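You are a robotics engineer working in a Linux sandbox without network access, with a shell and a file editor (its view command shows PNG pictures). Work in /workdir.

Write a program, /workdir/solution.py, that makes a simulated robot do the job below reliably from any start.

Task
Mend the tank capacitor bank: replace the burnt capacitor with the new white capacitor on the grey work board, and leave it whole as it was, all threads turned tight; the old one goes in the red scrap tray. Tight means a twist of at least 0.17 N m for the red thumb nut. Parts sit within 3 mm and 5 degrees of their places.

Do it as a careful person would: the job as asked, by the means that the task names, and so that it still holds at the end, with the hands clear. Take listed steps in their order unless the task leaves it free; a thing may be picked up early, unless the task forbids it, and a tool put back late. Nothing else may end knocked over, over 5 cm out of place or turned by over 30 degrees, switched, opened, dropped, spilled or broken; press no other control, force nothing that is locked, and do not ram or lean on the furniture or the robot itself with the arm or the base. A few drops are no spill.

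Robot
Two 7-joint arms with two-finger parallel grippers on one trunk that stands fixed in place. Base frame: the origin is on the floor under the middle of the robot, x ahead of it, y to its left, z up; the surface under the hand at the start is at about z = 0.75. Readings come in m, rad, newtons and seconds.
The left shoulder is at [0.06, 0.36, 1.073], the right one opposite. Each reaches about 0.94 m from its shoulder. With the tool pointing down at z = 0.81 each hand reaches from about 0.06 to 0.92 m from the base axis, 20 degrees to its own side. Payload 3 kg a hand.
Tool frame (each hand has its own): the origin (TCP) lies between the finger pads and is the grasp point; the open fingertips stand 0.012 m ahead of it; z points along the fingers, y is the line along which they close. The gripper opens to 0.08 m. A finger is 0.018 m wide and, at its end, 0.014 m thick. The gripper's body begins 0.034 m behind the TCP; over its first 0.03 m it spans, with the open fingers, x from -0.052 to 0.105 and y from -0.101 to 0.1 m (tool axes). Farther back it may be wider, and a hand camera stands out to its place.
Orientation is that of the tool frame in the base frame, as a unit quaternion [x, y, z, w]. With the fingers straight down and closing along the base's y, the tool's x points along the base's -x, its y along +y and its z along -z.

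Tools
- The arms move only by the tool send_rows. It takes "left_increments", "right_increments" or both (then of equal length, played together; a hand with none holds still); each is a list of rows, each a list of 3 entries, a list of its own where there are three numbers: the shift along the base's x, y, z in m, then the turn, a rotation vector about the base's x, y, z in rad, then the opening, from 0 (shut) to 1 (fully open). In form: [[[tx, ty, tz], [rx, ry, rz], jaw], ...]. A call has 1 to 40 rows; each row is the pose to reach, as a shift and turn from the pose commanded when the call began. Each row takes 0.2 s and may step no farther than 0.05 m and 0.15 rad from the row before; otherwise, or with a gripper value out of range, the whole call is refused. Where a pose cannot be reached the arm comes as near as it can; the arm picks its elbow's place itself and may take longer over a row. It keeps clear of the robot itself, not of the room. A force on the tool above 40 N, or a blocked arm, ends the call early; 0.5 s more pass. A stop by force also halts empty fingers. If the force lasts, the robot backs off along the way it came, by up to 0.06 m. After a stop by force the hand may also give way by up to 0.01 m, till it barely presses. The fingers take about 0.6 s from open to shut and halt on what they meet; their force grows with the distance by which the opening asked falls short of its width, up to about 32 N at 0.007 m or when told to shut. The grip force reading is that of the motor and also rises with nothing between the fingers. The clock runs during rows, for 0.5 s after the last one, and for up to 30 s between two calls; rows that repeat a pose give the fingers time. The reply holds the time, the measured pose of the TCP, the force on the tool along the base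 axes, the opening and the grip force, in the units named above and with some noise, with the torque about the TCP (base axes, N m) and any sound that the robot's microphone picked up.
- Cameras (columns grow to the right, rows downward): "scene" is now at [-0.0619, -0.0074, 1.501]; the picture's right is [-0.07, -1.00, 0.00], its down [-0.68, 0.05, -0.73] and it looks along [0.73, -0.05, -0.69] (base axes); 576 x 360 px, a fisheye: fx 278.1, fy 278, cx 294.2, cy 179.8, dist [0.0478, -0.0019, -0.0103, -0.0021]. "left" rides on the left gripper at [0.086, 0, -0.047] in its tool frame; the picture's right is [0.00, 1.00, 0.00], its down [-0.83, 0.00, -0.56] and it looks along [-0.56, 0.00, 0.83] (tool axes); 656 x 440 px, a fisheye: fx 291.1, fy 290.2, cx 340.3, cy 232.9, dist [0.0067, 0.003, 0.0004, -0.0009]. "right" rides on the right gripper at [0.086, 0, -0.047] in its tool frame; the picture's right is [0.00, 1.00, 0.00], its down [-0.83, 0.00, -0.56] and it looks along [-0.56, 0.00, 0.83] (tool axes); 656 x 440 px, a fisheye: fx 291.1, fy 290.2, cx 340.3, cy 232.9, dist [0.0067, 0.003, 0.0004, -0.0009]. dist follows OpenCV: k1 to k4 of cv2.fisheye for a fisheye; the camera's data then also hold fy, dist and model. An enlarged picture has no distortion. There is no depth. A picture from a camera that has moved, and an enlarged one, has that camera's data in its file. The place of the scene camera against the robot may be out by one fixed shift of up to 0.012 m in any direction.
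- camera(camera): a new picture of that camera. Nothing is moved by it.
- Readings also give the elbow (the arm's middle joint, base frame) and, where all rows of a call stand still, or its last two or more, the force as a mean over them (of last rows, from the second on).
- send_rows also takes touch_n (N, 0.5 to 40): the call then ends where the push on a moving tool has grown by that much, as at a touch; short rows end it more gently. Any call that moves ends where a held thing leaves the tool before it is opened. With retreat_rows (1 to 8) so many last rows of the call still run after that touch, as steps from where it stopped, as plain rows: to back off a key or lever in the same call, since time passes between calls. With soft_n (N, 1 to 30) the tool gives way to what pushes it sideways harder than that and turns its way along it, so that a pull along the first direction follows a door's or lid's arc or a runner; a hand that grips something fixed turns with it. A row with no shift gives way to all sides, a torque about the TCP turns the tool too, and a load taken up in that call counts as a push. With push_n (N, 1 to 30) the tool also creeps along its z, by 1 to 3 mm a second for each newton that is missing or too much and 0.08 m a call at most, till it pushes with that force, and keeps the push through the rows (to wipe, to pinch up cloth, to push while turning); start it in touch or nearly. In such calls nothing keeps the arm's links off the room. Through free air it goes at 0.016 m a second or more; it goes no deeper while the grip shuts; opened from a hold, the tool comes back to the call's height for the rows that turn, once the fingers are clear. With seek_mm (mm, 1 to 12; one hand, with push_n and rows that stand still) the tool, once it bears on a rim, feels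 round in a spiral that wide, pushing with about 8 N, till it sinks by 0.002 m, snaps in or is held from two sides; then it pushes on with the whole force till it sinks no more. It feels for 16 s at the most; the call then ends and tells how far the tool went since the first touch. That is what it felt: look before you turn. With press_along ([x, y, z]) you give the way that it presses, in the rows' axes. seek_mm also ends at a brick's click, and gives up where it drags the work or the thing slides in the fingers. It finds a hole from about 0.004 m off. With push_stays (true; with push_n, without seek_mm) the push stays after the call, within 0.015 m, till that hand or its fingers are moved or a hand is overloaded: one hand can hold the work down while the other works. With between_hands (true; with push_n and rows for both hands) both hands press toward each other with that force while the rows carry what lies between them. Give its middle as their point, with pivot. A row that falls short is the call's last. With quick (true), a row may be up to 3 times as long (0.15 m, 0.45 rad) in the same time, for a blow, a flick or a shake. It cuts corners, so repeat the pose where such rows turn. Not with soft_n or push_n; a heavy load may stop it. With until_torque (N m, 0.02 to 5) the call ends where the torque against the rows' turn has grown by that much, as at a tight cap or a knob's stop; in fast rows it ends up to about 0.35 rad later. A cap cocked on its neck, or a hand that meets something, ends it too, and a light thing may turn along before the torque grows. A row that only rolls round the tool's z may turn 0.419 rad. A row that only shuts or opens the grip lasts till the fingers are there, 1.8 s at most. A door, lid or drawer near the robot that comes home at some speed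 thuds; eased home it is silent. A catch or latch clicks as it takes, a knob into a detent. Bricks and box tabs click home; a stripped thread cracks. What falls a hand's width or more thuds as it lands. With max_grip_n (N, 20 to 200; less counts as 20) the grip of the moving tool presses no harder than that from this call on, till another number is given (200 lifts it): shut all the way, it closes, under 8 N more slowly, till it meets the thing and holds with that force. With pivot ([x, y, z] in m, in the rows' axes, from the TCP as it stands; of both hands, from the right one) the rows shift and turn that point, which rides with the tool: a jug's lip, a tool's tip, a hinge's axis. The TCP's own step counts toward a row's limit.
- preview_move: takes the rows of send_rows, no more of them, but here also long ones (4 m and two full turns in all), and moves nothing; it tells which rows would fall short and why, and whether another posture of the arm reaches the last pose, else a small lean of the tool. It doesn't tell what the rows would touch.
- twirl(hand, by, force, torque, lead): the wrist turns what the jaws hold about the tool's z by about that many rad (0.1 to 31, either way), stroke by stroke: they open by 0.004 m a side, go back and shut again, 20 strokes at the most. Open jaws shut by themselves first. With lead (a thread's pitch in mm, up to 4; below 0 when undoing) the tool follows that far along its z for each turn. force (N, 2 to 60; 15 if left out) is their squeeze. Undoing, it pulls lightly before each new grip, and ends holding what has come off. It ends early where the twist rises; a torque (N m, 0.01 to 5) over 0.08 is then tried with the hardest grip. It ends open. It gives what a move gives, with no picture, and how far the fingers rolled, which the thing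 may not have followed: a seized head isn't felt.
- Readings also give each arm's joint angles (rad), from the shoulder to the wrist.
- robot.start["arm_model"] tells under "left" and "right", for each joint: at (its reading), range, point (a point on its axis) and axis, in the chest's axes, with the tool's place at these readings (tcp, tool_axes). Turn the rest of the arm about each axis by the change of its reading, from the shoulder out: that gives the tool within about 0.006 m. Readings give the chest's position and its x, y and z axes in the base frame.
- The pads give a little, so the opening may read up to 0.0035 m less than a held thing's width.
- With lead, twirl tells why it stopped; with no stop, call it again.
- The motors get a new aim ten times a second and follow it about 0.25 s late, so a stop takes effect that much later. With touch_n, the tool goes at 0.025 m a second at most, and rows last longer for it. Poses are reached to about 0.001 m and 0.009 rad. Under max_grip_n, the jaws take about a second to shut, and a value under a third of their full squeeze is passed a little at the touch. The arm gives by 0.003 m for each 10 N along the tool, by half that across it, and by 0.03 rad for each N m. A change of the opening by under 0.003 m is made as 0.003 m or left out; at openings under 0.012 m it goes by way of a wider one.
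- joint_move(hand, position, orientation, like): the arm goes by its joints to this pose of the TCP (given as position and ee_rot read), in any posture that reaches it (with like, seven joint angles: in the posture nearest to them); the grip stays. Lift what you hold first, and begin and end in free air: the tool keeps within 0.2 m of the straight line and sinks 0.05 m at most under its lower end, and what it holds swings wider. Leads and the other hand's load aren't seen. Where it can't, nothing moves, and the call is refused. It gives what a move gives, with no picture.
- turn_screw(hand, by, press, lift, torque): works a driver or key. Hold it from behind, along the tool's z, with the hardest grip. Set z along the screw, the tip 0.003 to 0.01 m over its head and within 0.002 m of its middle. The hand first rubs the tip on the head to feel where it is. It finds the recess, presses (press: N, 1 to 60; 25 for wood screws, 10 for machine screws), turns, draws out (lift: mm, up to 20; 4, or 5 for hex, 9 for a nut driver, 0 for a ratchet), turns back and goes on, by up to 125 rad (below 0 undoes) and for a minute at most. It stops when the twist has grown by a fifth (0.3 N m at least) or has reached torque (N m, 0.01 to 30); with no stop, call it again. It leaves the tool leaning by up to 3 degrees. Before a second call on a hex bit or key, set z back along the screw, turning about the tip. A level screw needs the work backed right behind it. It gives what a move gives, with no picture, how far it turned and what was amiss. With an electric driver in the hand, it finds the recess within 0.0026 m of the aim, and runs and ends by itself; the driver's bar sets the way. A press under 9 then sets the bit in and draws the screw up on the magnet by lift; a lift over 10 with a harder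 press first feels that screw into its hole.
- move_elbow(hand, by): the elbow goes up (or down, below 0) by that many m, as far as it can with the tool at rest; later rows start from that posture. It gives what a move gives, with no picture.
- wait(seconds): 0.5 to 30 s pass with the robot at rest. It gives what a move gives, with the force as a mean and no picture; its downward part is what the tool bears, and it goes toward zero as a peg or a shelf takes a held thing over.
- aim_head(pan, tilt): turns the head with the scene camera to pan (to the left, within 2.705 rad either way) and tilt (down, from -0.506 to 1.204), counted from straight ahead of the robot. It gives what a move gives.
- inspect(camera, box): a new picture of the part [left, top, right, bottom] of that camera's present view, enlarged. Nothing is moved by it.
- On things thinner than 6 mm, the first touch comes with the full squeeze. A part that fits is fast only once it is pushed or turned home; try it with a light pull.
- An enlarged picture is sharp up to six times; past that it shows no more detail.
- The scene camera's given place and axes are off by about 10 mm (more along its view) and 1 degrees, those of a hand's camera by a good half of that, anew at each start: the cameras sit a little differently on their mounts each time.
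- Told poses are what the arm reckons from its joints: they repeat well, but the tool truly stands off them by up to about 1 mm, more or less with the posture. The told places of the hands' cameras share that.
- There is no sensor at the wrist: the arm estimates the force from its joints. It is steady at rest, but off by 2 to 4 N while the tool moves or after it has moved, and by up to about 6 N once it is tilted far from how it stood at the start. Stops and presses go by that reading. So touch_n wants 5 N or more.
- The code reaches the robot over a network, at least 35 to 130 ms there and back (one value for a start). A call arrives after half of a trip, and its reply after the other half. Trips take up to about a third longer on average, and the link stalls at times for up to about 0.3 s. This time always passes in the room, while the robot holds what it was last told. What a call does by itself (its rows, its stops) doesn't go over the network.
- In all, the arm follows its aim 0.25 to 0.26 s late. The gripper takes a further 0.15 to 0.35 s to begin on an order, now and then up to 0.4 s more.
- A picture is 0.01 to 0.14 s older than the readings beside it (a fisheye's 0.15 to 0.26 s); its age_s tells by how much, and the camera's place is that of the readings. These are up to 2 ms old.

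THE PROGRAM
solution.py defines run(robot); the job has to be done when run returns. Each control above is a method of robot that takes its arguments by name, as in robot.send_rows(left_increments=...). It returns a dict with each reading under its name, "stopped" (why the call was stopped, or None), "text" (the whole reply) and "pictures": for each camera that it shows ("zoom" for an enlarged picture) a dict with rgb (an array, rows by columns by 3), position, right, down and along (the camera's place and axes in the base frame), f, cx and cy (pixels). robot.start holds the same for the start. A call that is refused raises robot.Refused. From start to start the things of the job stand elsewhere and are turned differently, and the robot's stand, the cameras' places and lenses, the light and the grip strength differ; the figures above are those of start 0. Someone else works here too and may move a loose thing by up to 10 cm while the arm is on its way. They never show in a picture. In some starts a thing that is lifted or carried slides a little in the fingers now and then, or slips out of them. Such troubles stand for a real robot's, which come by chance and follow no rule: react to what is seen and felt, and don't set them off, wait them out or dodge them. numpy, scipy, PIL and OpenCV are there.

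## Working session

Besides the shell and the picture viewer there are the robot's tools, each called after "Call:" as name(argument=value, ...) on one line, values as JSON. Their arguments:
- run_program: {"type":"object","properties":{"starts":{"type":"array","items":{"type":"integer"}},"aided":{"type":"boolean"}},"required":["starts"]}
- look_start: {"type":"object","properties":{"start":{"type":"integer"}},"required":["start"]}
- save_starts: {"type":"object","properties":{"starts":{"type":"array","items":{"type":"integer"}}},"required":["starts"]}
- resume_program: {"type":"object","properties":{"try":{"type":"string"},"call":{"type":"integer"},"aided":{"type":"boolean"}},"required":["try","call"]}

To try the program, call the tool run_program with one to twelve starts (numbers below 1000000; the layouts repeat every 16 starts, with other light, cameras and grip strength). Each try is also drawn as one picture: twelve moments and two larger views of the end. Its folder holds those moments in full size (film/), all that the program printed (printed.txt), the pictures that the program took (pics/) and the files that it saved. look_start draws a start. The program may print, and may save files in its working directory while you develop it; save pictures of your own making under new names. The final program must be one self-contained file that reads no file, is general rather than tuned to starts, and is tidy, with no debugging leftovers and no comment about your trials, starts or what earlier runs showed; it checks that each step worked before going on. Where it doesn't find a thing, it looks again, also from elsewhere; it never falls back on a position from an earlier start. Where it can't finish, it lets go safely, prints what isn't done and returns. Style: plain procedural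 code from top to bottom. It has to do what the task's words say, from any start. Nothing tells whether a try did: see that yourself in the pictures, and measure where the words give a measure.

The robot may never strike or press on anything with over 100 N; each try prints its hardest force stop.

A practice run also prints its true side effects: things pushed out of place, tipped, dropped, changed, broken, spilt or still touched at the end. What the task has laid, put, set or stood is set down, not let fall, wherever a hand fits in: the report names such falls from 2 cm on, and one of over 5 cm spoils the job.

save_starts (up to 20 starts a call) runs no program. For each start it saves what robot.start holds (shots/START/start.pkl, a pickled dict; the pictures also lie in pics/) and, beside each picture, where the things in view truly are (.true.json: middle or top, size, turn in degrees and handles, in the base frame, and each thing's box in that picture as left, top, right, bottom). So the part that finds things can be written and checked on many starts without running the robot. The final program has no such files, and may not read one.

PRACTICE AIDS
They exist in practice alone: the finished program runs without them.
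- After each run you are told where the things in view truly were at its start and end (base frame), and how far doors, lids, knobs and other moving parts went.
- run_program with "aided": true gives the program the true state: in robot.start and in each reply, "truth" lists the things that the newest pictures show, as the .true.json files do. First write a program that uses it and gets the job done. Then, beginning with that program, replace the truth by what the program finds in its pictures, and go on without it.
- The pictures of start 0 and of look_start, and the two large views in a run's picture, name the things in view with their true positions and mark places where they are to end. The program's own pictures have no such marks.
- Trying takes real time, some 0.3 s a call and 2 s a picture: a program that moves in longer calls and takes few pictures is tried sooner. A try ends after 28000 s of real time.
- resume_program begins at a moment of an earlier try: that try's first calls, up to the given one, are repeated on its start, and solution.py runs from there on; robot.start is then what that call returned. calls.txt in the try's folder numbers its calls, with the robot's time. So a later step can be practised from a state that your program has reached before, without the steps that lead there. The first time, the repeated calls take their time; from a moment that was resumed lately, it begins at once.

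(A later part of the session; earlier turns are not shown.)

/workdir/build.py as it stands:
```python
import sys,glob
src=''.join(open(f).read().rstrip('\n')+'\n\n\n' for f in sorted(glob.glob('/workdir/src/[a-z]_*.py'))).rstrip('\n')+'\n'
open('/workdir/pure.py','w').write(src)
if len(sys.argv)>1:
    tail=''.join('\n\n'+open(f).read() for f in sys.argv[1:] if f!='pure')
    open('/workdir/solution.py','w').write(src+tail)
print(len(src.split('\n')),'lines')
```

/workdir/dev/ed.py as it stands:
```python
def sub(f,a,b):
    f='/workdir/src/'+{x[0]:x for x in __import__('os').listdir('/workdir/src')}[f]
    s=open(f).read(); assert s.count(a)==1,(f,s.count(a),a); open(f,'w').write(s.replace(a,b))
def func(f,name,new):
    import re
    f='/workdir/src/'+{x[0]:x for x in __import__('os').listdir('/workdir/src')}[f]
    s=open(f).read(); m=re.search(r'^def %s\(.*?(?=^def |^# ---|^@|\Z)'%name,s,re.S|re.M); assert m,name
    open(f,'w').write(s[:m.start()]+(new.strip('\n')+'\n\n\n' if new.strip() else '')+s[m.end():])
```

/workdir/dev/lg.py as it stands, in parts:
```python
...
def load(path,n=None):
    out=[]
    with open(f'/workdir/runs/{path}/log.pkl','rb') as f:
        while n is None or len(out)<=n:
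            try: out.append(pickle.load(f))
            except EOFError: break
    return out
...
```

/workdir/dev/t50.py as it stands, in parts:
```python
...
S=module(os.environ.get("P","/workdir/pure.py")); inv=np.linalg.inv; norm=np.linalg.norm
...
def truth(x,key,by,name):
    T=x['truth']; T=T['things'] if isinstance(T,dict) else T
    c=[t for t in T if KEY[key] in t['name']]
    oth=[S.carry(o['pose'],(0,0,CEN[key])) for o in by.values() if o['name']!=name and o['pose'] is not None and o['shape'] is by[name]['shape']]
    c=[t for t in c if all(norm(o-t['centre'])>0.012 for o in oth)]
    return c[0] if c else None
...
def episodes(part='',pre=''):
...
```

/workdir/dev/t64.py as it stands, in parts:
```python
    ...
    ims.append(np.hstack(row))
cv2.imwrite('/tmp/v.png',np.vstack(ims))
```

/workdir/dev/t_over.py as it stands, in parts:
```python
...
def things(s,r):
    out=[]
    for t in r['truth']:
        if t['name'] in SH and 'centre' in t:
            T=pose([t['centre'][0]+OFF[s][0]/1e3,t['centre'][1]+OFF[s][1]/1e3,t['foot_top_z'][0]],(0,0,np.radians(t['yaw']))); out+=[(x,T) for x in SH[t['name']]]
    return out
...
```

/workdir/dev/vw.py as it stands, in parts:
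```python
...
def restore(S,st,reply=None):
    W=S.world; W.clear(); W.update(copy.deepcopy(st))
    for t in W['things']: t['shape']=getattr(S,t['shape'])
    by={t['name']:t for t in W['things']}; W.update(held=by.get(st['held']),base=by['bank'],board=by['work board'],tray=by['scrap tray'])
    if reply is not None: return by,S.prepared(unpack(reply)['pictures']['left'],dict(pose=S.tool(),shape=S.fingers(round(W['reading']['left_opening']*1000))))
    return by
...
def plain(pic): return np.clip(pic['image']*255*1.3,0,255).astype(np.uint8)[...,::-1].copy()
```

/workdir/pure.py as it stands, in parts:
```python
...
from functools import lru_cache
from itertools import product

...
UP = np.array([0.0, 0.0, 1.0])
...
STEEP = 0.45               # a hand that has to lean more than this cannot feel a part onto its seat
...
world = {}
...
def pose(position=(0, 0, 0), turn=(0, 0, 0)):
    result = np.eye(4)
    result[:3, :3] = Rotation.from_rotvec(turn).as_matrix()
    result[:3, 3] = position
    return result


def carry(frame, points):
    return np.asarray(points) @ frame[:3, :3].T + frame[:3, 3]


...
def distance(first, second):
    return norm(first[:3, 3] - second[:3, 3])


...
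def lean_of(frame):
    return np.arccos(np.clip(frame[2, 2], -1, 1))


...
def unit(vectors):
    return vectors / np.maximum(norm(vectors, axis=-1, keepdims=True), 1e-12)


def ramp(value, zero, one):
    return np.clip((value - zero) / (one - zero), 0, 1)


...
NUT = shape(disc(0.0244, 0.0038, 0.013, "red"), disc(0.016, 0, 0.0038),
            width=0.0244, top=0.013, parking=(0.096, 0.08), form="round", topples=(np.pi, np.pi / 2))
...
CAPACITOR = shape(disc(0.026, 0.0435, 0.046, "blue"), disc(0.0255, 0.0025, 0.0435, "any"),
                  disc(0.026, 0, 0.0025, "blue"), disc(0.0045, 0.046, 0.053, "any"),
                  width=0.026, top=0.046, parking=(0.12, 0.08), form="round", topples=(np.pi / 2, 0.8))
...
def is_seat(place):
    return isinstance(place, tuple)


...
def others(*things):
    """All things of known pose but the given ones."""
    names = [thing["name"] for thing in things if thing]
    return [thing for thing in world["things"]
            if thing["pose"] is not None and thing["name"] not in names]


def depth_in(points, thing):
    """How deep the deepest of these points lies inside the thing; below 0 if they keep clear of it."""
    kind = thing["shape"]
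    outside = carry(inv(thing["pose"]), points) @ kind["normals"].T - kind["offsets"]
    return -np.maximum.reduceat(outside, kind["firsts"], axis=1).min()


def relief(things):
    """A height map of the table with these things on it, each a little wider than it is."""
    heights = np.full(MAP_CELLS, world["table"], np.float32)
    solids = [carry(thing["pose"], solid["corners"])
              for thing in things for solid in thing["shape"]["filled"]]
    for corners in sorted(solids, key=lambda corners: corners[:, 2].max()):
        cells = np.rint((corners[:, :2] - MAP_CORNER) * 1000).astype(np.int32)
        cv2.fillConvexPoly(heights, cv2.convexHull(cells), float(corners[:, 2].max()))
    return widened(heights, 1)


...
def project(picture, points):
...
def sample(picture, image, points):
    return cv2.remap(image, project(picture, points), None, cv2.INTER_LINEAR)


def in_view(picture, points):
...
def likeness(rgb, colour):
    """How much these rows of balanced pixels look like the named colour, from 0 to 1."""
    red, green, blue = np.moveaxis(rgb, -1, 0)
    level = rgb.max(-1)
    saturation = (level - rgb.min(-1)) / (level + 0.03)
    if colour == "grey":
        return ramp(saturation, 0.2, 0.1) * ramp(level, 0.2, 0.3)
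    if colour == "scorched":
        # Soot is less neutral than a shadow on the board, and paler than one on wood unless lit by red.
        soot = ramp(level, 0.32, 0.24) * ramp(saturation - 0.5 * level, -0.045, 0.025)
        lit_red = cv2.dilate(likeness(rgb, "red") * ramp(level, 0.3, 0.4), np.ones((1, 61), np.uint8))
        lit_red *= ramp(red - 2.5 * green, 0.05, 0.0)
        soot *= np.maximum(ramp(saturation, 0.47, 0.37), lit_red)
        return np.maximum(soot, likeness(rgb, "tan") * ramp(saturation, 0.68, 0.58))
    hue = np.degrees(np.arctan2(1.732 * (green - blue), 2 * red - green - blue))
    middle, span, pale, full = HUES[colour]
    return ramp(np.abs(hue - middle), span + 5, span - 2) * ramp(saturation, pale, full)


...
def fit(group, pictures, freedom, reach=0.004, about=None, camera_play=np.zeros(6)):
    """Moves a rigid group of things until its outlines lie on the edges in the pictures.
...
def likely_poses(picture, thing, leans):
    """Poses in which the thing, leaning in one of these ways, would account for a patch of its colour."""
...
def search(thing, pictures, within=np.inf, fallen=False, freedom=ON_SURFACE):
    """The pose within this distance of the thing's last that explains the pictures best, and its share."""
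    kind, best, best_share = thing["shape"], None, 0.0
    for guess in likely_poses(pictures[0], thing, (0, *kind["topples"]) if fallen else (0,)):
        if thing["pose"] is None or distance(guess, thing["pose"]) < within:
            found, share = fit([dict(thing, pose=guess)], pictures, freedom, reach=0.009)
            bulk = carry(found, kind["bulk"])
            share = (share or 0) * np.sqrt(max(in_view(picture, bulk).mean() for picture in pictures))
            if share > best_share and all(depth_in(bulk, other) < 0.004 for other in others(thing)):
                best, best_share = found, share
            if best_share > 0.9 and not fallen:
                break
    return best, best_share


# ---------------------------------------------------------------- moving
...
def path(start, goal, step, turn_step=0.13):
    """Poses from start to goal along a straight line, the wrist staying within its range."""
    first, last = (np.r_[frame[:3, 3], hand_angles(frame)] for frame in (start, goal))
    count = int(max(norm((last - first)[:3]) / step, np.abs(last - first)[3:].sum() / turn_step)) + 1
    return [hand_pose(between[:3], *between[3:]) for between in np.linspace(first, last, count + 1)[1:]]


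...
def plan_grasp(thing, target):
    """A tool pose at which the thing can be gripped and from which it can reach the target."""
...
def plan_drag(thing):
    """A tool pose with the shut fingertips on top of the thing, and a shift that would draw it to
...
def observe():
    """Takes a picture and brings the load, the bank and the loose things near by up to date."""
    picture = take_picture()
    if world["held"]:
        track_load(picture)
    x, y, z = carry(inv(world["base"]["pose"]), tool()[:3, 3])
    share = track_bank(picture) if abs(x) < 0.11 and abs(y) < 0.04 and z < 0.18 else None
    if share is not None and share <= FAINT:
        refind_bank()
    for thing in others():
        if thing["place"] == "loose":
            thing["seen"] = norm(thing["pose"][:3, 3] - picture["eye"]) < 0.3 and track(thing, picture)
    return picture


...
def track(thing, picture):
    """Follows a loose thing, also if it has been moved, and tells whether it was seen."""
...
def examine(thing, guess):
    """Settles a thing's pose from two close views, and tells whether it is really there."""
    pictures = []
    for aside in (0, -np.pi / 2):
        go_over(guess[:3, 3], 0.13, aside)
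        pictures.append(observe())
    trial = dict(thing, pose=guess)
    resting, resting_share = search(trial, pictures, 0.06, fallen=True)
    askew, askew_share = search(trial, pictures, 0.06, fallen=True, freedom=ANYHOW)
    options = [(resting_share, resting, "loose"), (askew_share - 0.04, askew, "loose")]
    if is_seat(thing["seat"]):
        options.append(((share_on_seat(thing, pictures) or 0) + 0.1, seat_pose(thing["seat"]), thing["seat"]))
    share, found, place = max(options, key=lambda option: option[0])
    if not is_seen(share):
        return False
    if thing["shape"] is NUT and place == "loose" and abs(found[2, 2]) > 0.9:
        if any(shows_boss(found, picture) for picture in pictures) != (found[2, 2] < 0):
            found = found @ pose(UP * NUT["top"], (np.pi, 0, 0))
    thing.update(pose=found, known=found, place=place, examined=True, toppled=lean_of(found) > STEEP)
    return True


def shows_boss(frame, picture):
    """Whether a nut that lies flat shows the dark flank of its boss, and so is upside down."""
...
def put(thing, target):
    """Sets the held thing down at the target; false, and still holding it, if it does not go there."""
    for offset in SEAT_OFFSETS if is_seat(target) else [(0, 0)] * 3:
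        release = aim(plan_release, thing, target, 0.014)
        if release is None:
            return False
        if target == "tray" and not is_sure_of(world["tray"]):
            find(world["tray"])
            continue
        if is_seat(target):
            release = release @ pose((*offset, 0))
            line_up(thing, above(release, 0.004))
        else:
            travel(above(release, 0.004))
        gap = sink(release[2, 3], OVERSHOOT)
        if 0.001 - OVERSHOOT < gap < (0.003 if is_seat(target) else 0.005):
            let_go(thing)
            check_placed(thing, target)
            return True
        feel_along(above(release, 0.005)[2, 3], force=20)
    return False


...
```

```bash
cd /workdir; export OMP_NUM_THREADS=1 OPENBLAS_NUM_THREADS=1; python3 - <<'EOF'
exec(open('/workdir/dev/ed.py').read())
sub('b','''    hue = np.degrees(''','''    if colour == "blue":
        # The glossy caps turn pale where they mirror a lamp.
        saturation = saturation * (1 + 1.7 * ramp(level, 0.47, 0.57))
    hue = np.degrees(''')
sub('b','''    kind, best, best_share = thing["shape"], None, 0.0
    for guess in likely_poses(pictures[0], thing, (0, *kind["topples"]) if fallen else (0,)):
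        if thing["pose"] is None or distance(guess, thing["pose"]) < within:
            found, share = fit([dict(thing, pose=guess)], pictures, freedom, reach=0.009)
            bulk = carry(found, kind["bulk"])
            share = (share or 0) * np.sqrt(max(in_view(picture, bulk).mean() for picture in pictures))
            if share > best_share and all(depth_in(bulk, other) < 0.004 for other in others(thing)):
                best, best_share = found, share
            if best_share > 0.9 and not fallen:
                break
    return best, best_share
''','''    kind, best, best_share = thing["shape"], None, 0.0
    leans = (0, *kind["topples"]) if fallen else (0,)
    for guess in chain(*[likely_poses(picture, thing, leans) for picture in pictures]):
        if thing["pose"] is None or distance(guess, thing["pose"]) < within:
            found, share = fit([dict(thing, pose=guess)], pictures, freedom, reach=0.009)
            bulk = carry(found, kind["bulk"])
            share = (share or 0) * np.sqrt(max(in_view(picture, bulk).mean() for picture in pictures))
            if share > best_share and is_free(bulk, others(thing)):
                best, best_share = found, share
            if best_share > 0.9 and not fallen:
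                break
    return best, best_share
''')
sub('a','from itertools import product','from itertools import chain, product')
sub('a','''def relief(things):''','''def is_free(points, things):
    """Whether these points could be those of a part: none deep in the table or in one of the things."""
    return max(world["table"] - points[:, 2].min(), *[depth_in(points, thing) for thing in things]) < 0.004


def relief(things):''')
sub('e','''            thing["seen"] = norm(thing["pose"][:3, 3] - picture["eye"]) < 0.3 and track(thing, picture)
''','''            sight = picture["eye"] - thing["pose"][:3, 3]
            thing["seen"] = norm(sight) < min(0.3, 3 * sight[2]) and track(thing, picture)
''')
sub('f','(0.003 if is_seat(target) else 0.005)','(0.003 if is_seat(target) else 0.009)')
EOF
python3 build.py; sleep 240; cat /tmp/t50_base.txt | wc -l; ps aux | grep t50 | head -3
```

```text
1461 lines
0
agent    11756  0.0  0.0   4320  2692 ?        S    14:02   0:00 grep t50
```

```bash
cd /workdir/dev; export OMP_NUM_THREADS=1 OPENBLAS_NUM_THREADS=1; cp ../pure.py /tmp/p1.py; (P=/tmp/p1.py python3 -u t50.py > /tmp/t50_new.txt 2>&1 &); sleep 560; wc -l /tmp/t50_base.txt /tmp/t50_new.txt
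```

```text
  120 /tmp/t50_base.txt
   70 /tmp/t50_new.txt
  190 total
```

```bash
cd /workdir/dev; cat t62.py; cat t63.py
```

```text
"""graspability of all recorded drop outcomes (pose from the truth where round and flat, else from the search)"""
from t50 import *
S.arm_agrees=lambda f:True
import pickle,os
if not os.path.exists('/tmp/drops.pkl'):
    out=[]
    for run,c,name,key,pics in episodes():
        P=[];t=None
        for i,st,x in pics[:3]:
            by,pic=restore(S,st,x); t=truth(x,key,by,name) or t; P.append(pic)
        if t is None or t['centre'][2]<0.7: continue
        L=(inv(TRUE)@np.r_[t['centre'],1])[:3]
        if abs(L[1])<0.004 and L[2]>0.06 and (abs(L[0])<0.004 or abs(abs(L[0])-0.084)<0.004): continue
        if key=='burnt' and norm((t['centre']-by['scrap tray']['pose'][:3,3])[:2])<0.04: continue
        tilt=t.get('tilt') or 0
        if key in('guard','bus') or 10<tilt<170:
            th=dict(by[name],pose=S.pose(t['centre'],(0,0,np.pi/4))); Q=P[1:] or P
            T,sh=S.search(th,Q,0.06,True); T2,s2=S.search(th,Q,0.06,True,S.ANYHOW)
            if s2-0.1>sh: T=T2
            if T is None: continue
        else: T=S.pose(t['centre'],(np.radians(tilt)*(key=='nut'),0,0))@S.pose(-S.UP*CEN[key])
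        out.append((run,c,name,st,T,L,tilt))
    pickle.dump(out,open('/tmp/drops.pkl','wb'))
for run,c,name,st,T,L,tilt in pickle.load(open('/tmp/drops.pkl','rb')):
    by=restore(S,st)
    for t in by.values(): t.setdefault('toppled',False); t.setdefault('known',None)
    th=by[name]; th.update(pose=T,place='loose',toppled=S.lean_of(T)>S.STEEP); t0=time.time()
    g=S.plan_grasp(th,'parked'); o='NONE'
    if g is not None:
        th['grip']=inv(g)@T; r=S.plan_release(th,'parked'); a=S.hand_angles(g)
        o='head %.0f tilt %.2f grip %s > %.0f'%(np.degrees(a[0]),a[1],(th['grip'][:3,3]*1e3).round(),np.degrees(S.lean_of(r@th['grip'])))
    if g is None or tilt or abs(a[1])>0.1: print(run[1:3]+run[9:],c,name,(L*1e3).round(),tilt,o,'%.0fs'%(time.time()-t0),flush=True)
from t50 import *
S.arm_agrees=lambda f:True
for run,c,name,st,T,L,tilt in pickle.load(open('/tmp/drops.pkl','rb')):
    by=restore(S,st)
    for t in by.values(): t.setdefault('toppled',False); t.setdefault('known',None)
    th=by[name]; th.update(pose=T,place='loose',toppled=S.lean_of(T)>S.STEEP)
    if S.plan_grasp(th,'parked') is not None: continue
    t0=time.time(); p=S.plan_drag(th)
    print(run[1:3]+run[9:],c,name,(L*1e3).round(),tilt,p and (fmt(p[0]),S.hand_angles(p[0]).round(2),(TRUE[:3,:3].T@p[1]*1e3).round()),'%.0fs'%(time.time()-t0),flush=True)
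```

```bash
sleep 400; cd /workdir/dev; wc -l /tmp/t50_base.txt /tmp/t50_new.txt; python3 - <<'EOF'
a=open('/tmp/t50_base.txt').read().splitlines(); b=open('/tmp/t50_new.txt').read().splitlines()
import re
for nm,L in (('base',a),('new',b)):
    L=L[:len(b)]
    print(nm,[sum(bool(re.search(k+r' (!!|-)',l)) for l in L) for k in('one','two','any')],len(L))
for x,y in zip(a,b):
    fx=re.findall(r'(one|two|any) (!!|-)?',x); fy=re.findall(r'(one|two|any) (!!|-)?',y)
    if fx!=fy: print(x); print(y); print()
EOF
```

```text
  120 /tmp/t50_base.txt
  120 /tmp/t50_new.txt
  240 total
base [35, 34, 35] 120
new [34, 30, 31] 120
1710 39 nut 1 [-20 138   0] tilt 180 | one !!2mm l0 0.89 | two !!1mm l0 1.00 | any !!3mm l11 1.00 | 1.00 | 1.00 2s
1710 39 nut 1 [-20 138   0] tilt 180 | one !!2mm l0 0.89 | two !!1mm l0 1.00 | any 2mm l171 1.00 | 1.00 | 1.00 3s

1714 209 sleeve 2 [65  1 72] tilt 0 | one - | two - | any - 0s
1714 209 sleeve 2 [65  1 72] tilt 0 | one - | two 1mm l0 0.92 | any 1mm l2 0.92 1s

172 173 sleeve 2 [85  1 72] tilt 0 | one - | two 3mm l0 0.86 | any 2mm l1 0.86 2s
172 173 sleeve 2 [85  1 72] tilt 0 | one !!44mm l90 0.46 | two 3mm l0 0.86 | any 2mm l1 0.86 2s

175 39 nut 1 [-46  10  92] tilt 180 | one !!8mm l90 1.00 | two 1mm l180 0.81 | any 1mm l178 0.85 | 0.64 | 0.81 2s
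175 39 nut 1 [-46  10  92] tilt 180 | one !!8mm l90 1.00 | two 1mm l180 0.81 | any !!1mm l139 0.95 | 0.64 | 0.81 3s

210 255 new capacitor [-143  134    7] tilt 90 | one 1mm l90 0.89 | two 1mm l90 0.58 | any 1mm l88 0.65 5s
210 255 new capacitor [-143  134    7] tilt 90 | one 1mm l90 0.91 | two !!7mm l90 0.70 | any !!7mm l92 0.68 8s

210 283 new capacitor [-144  139   21] tilt 0 | one 1mm l0 0.62 | two !!16mm l46 0.52 | any 1mm l0 0.73 6s
210 283 new capacitor [-144  139   21] tilt 0 | one 1mm l0 0.86 | two 1mm l0 0.87 | any 1mm l0 0.87 10s

2110 193 new capacitor [-252  132    7] tilt 90 | one 2mm l90 0.80 | two 1mm l90 0.69 | any 1mm l90 0.61 4s
2110 193 new capacitor [-252  132    7] tilt 90 | one 1mm l90 0.80 | two !!8mm l90 0.72 | any !!8mm l91 0.70 9s

2110 224 new capacitor [-256  136   21] tilt 0 | one 1mm l0 0.73 | two !!16mm l46 0.51 | any 1mm l0 0.73 6s
2110 224 new capacitor [-256  136   21] tilt 0 | one 1mm l0 0.85 | two 1mm l0 0.87 | any 1mm l0 0.86 10s

2111 164 new capacitor [-4 60 26] tilt 0 | one 1mm l0 0.53 | two - | any - 2s
2111 164 new capacitor [-4 60 26] tilt 0 | one 1mm l0 0.84 | two 1mm l0 0.85 | any 1mm l1 0.85 12s

2114 170 new capacitor [ -57 -109    9] tilt 90 | one !!25mm l46 0.23 | two 3mm l90 0.35 | any !!39mm l98 0.25 3s
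2114 170 new capacitor [ -57 -109    9] tilt 90 | one !!25mm l46 0.21 | two 3mm l90 0.34 | any 2mm l88 0.71 4s

2115 283 new capacitor [-147  163    7] tilt 90 | one 0mm l90 0.74 | two - | any - 2s
2115 283 new capacitor [-147  163    7] tilt 90 | one 0mm l90 0.74 | two !!7mm l90 0.64 | any !!7mm l89 0.66 5s

2115 296 new capacitor [-147  163    7] tilt 90 | one 0mm l90 0.76 | two 0mm l90 0.55 | any 2mm l91 0.54 3s
2115 296 new capacitor [-147  163    7] tilt 90 | one 0mm l90 0.77 | two !!7mm l90 0.64 | any !!8mm l89 0.66 6s

2115 336 new capacitor [-191  138   21] tilt 0 | one !!17mm l46 0.47 | two 1mm l0 0.61 | any !!10mm l26 0.66 5s
2115 336 new capacitor [-191  138   21] tilt 0 | one 0mm l0 0.86 | two 1mm l0 0.87 | any 1mm l0 0.87 10s

214 187 burnt capacitor [-253  -34   17] tilt 90 | one 0mm l90 0.64 | two 1mm l90 0.67 | any !!6mm l91 0.68 4s
214 187 burnt capacitor [-253  -34   17] tilt 90 | one 0mm l90 0.64 | two 1mm l90 0.67 | any 1mm l92 0.69 8s

214 221 new capacitor [-36 117  11] tilt 82 | one 2mm l90 0.68 | two !!9mm l90 0.54 | any !!8mm l98 0.69 4s
214 221 new capacitor [-36 117  11] tilt 82 | one 2mm l90 0.68 | two 3mm l90 0.62 | any !!8mm l98 0.74 9s

216 188 burnt capacitor [-258   34   17] tilt 90 | one 2mm l90 0.71 | two !!9mm l90 0.45 | any !!13mm l15 0.49 7s
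216 188 burnt capacitor [-258   34   17] tilt 90 | one 2mm l90 0.71 | two 1mm l90 0.85 | any 1mm l91 0.83 14s

217 215 sleeve 1 [-82  -1  72] tilt 0 | one - | two - | any - 0s
217 215 sleeve 1 [-82  -1  72] tilt 0 | one - | two 1mm l0 1.00 | any 1mm l0 1.00 2s
```

```bash
cd /workdir/dev; cat > t67.py <<'EOF'
from t50 import *
tiles=[]; cases=[]
for run,c,name,key,pics in episodes('new'):
    P=[];t=None
    for i,st,x in pics[:3]:
        by,pic=restore(S,st,x); t=truth(x,key,by,name) or t; P.append(pic)
    if t is None or t['centre'][2]<0.7 or not 60<(t.get('tilt') or 0)<120 or len(P)<3: continue
    cases.append((run,c))
    for pic in P[1:]:
        u,v=S.project(pic,np.array(t['centre'])[None])[0].astype(int); im=cv2.copyMakeBorder(plain(pic),70,70,70,70,0)
        u=np.clip(u,0,655); v=np.clip(v,0,439)
        im=cv2.resize(im[v+10:v+130,u+10:u+130],(240,240),interpolation=cv2.INTER_CUBIC); cv2.putText(im,run[1:3]+run[9:]+' %d'%c,(2,14),0,.5,(255,255,255),1); tiles.append(im)
print(len(cases))
while len(tiles)%8: tiles.append(0*tiles[0])
cv2.imwrite('/tmp/v.png',np.vstack([np.hstack(tiles[k:k+8]) for k in range(0,len(tiles),8)]))
EOF
python3 t67.py
```

```text
15
```

View /tmp/v.png

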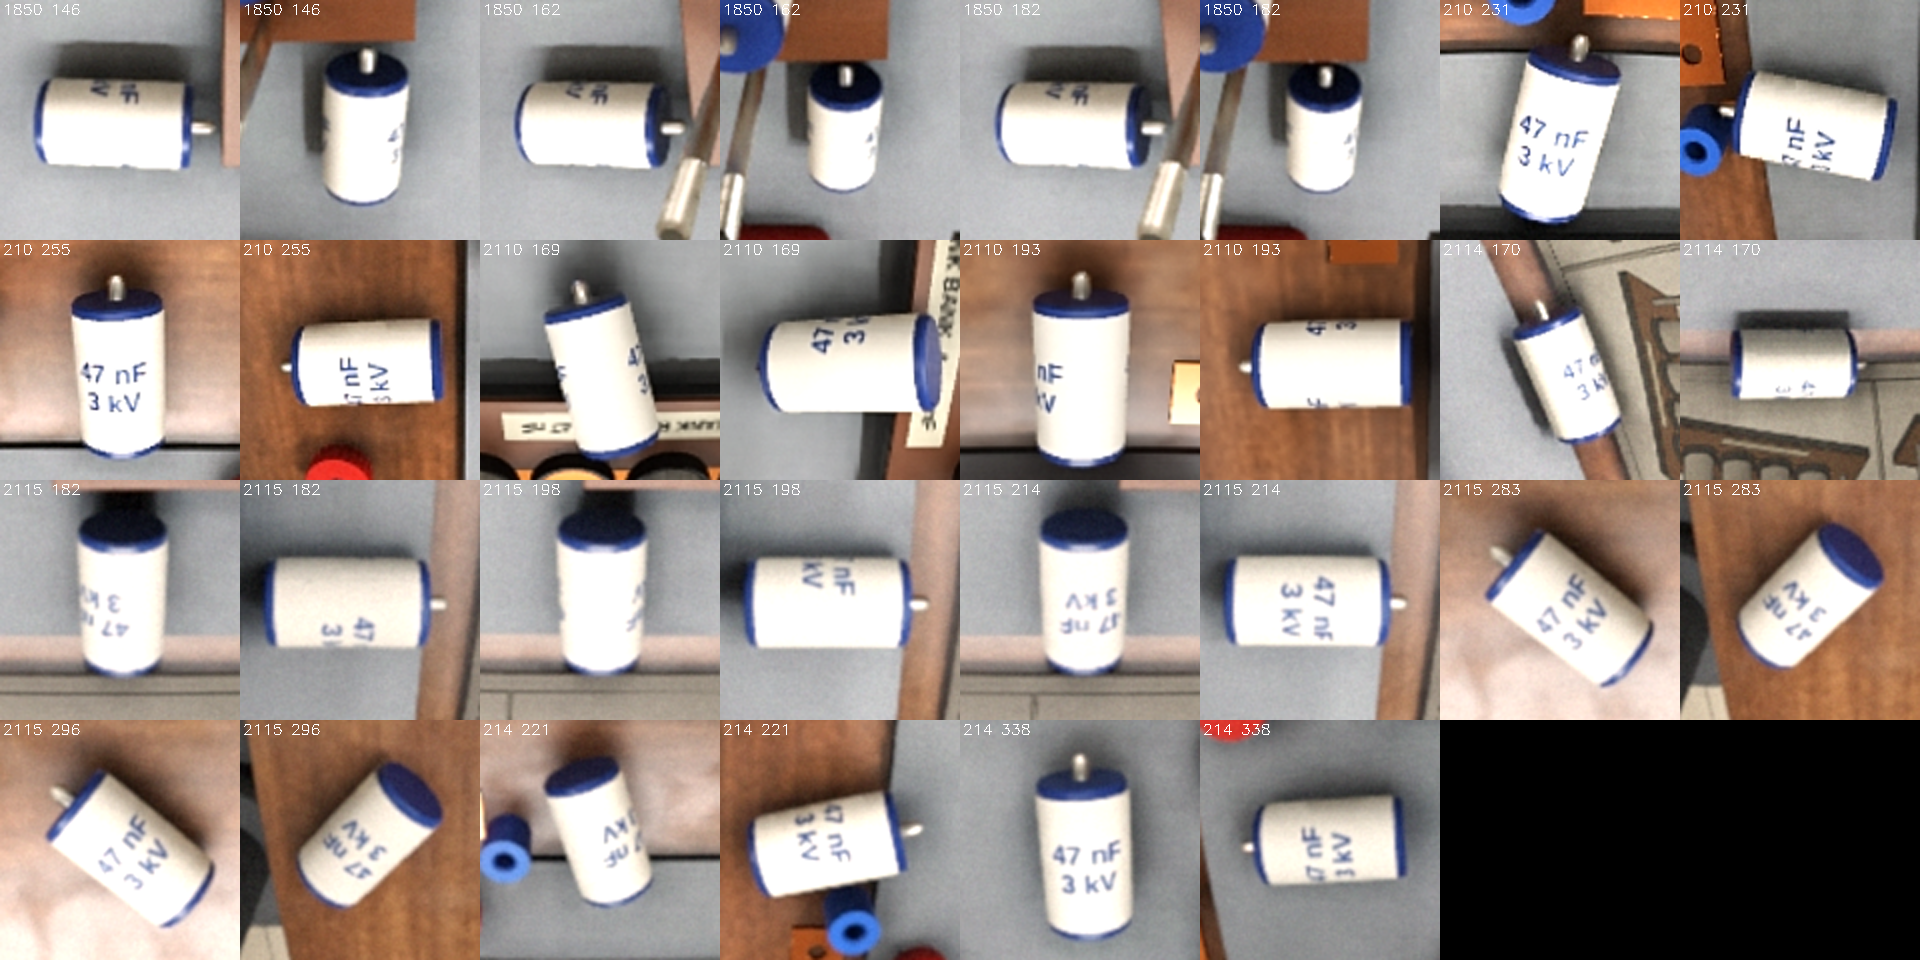

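```bash
cd /workdir/dev; export OMP_NUM_THREADS=1 OPENBLAS_NUM_THREADS=1; cat > t68.py <<'EOF'
from t50 import *
if not os.path.exists('/tmp/t68.pkl'):
    out=[]
    for run,c,name,key,pics in episodes('new'):
        P=[];t=None
        for i,st,x in pics[:3]:
            by,pic=restore(S,st,x); t=truth(x,key,by,name) or t; P.append(pic)
        if t is None or t['centre'][2]<0.7 or not 60<(t.get('tilt') or 0)<120 or len(P)<3: continue
        th=dict(by[name],pose=S.pose(t['centre'],(0,0,np.pi/4)))
        T,sh=S.search(th,P[1:],0.06,True); T2,s2=S.search(th,P[1:],0.06,True,S.ANYHOW)
        if s2-0.04>sh: T,sh=T2,s2
        out.append((run,c,pics[1:3],T,sh,t))
    pickle.dump(out,open('/tmp/t68.pkl','wb'))
def pin(frame,picture,mode):
    axis=S.carry(frame,S.UP*np.linspace(0.049,0.052,4)[:,None])
    aside=S.unit(np.cross(frame[:3,2],axis[0]-picture['eye']))
    pts=axis+aside*np.linspace(-0.005,0.005,11)[:,None,None]
    lv=S.sample(picture,picture['image'],pts).mean((1,2))
    if mode==0: return lv[3:8].max()-max(lv[0],lv[-1])
    if mode==1: return np.abs(lv[3:8]-(lv[0]+lv[-1])/2).max()-abs(lv[0]-lv[-1])/2
for run,c,pics,T,sh,t in pickle.load(open('/tmp/t68.pkl','rb')):
    P=[restore(S,st,x)[1] for i,st,x in pics]
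    F=T@S.pose(S.UP*0.046,(np.pi,0,0)); e=[norm(S.carry(X,(0,0,.0265))-t['centre']) for X in (T,F)]
    if e[1]<e[0]: T,F=F,T
    print(run,c,'%.2f'%sh,'flipped' if e[1]<e[0] else '       ','%.1f'%(min(e)*1e3),*['| right %s wrong %s'%tuple(np.round([pin(X,p,m) for p in P],2) for X in (T,F)) for m in (0,1)])
EOF
python3 t68.py
```

```text
018_start50 146 0.84         2.3 | right [0.27 0.56] wrong [-0.03 -0.01] | right [0.27 0.56] wrong [-0.01 -0.01]
018_start50 162 0.75         1.5 | right [0.35 0.61] wrong [-0.02 -0.01] | right [0.35 0.61] wrong [-0.02 -0.01]
018_start50 182 0.77         1.2 | right [0.41 0.57] wrong [-0.04 -0.01] | right [0.41 0.57] wrong [-0.04 -0.01]
021_start0 231 0.76 flipped 0.6 | right [0.54 0.61] wrong [ 0.18 -0.04] | right [0.54 0.61] wrong [ 0.18 -0.01]
021_start0 255 0.70 flipped 0.6 | right [0.48 0.3 ] wrong [0.18 0.01] | right [0.48 0.3 ] wrong [0.18 0.01]
021_start10 169 0.80 flipped 0.8 | right [0.45 0.05] wrong [0.02 0.04] | right [0.45 0.05] wrong [0.02 0.04]
021_start10 193 0.72 flipped 0.7 | right [0.44 0.36] wrong [ 0.19 -0.02] | right [0.44 0.36] wrong [ 0.19 -0.  ]
021_start14 170 0.71         1.6 | right [0.53 0.07] wrong [ 0.1  -0.11] | right [0.53 0.07] wrong [0.1  0.12]
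021_start15 182 0.75 flipped 2.0 | right [0.03 0.23] wrong [-0.01 -0.05] | right [0.03 0.23] wrong [ 0.01 -0.01]
021_start15 198 0.82 flipped 1.6 | right [0.03 0.3 ] wrong [-0.01 -0.07] | right [0.03 0.3 ] wrong [-0.   -0.06]
021_start15 214 0.88 flipped 1.3 | right [0.04 0.3 ] wrong [-0.01 -0.06] | right [0.04 0.3 ] wrong [ 0.   -0.04]
021_start15 283 0.64 flipped 0.3 | right [0.15 0.02] wrong [-0.05 -0.03] | right [0.15 0.02] wrong [0.01 0.02]
021_start15 296 0.64 flipped 0.2 | right [0.16 0.  ] wrong [-0.08 -0.02] | right [0.16 0.  ] wrong [0.02 0.02]
021_start4 221 0.74 flipped 0.7 | right [0.07 0.37] wrong [-0.09 -0.02] | right [0.07 0.37] wrong [ 0.01 -0.02]
021_start4 338 0.80         0.9 | right [0.42 0.29] wrong [ 0.13 -0.02] | right [0.42 0.29] wrong [ 0.13 -0.  ]
```

```bash
cd /workdir; export OMP_NUM_THREADS=1 OPENBLAS_NUM_THREADS=1; python3 - <<'EOF'
exec(open('/workdir/dev/ed.py').read())
sub('e','''    if thing["shape"] is NUT and place == "loose" and abs(found[2, 2]) > 0.9:
        if any(shows_boss(found, picture) for picture in pictures) != (found[2, 2] < 0):
            found = found @ pose(UP * NUT["top"], (np.pi, 0, 0))
    thing.update(pose=found, known=found, place=place, examined=True, toppled=lean_of(found) > STEEP)
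    return True
''','''    if place == "loose":
        found = right_way_round(thing["shape"], found, pictures)
    thing.update(pose=found, known=found, place=place, examined=True, toppled=lean_of(found) > STEEP)
    return True


def right_way_round(kind, frame, pictures):
    """The pose or its reverse, for a part whose outline hardly tells one end from the other."""
    if kind is NUT and abs(frame[2, 2]) > 0.9:
        upside_down = any(shows_boss(frame, picture) for picture in pictures)
        return frame if upside_down == (frame[2, 2] < 0) else end_for_end(kind, frame)
    if kind is CAPACITOR and lean_of(frame) > STEEP:
        return max(frame, end_for_end(kind, frame),
                   key=lambda way: sum(terminal_glint(way, picture) for picture in pictures))
    return frame


def end_for_end(kind, frame):
    return frame @ pose(UP * kind["top"], (np.pi, 0, 0))


def terminal_glint(frame, picture):
    """How much brighter the place of a capacitor's terminal is than what lies on either side of it."""
    axis = carry(frame, UP * (CAPACITOR["top"] + np.linspace(0.003, 0.006, 4)[:, None]))
    across = unit(np.cross(frame[:3, 2], axis[0] - picture["eye"]))
    points = axis + across * np.linspace(-0.005, 0.005, 11)[:, None, None]
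    levels = sample(picture, picture["image"], points).mean((1, 2))
    return levels[3:-3].max() - max(levels[0], levels[-1])
''')
EOF
python3 build.py; cd dev; rm /tmp/drops.pkl; sed -i "s/            if T is None: continue/            if T is None: continue\n            T=S.right_way_round(th['shape'],T,Q)/; s/if s2-0.1>sh/if s2-0.04>sh/" t62.py; (python3 t62.py > /tmp/t62.txt 2>&1 &); sleep 570; wc -l /tmp/t62.txt
```

```text
1484 lines
58 /tmp/t62.txt
```

```bash
cd /workdir/dev; export OMP_NUM_THREADS=1 OPENBLAS_NUM_THREADS=1; pgrep -f t62.py; cat > t69.py <<'EOF'
from t50 import *
S.arm_agrees=lambda f:True
D=pickle.load(open('/tmp/drops.pkl','rb')); print(len(D))
for run,c,name,st,T,L,tilt in D:
    by=restore(S,st)
    for t in by.values(): t.setdefault('toppled',False); t.setdefault('known',None)
    th=by[name]; th.update(pose=T,place='loose',toppled=S.lean_of(T)>S.STEEP)
    if S.plan_grasp(th,'parked') is not None: continue
    p=S.plan_drag(th); fr=[]
    for o in S.others(th):
        if 'width' in o['shape'] and S.distance(o['pose'],T)<0.15:
            k=o['pose']; o['pose']=None
            if S.plan_grasp(th,'parked') is not None: fr.append((o['name'],o['place'] if isinstance(o['place'],str) else 'seat'))
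            o['pose']=k
    print(run[1:3]+run[9:],c,name,(L*1e3).round(),tilt,'drag' if p else '-',fr,flush=True)
EOF
timeout 570 python3 t69.py
```

```text
96
1639 231 guard [ -6. 128.   5.] 124 - []
171 83 nut 2 [114.  35.   6.] 180 drag []
1710 100 nut 2 [121.  33.   6.] 0 - []
175 85 nut 2 [110.  20.  13.] 90 drag []
177 102 nut 2 [128.  35.   6.] 0 drag [('nut 1', 'loose')]
1912 43 nut 1 [-88.  35.  20.] 0 drag [('new capacitor', 'loose')]
195 133 burnt capacitor [-67.  71.  13.] 90 drag []
2110 259 bus bar [-65.  50.   8.] 0 drag []
2113 39 nut 1 [-91.  55.   6.] 0 - [('new capacitor', 'loose')]
2114 170 new capacitor [ -57. -109.    9.] 90 - []
2115 182 new capacitor [-77. -78.  13.] 90 drag []
2115 198 new capacitor [-91. -78.  13.] 90 drag []
214 159 burnt capacitor [-36.  24.  31.] 105 drag [('capacitor 1', 'seat')]
215 168 burnt capacitor [  8. -30.  30.] 102 - [('capacitor 3', 'seat')]
```

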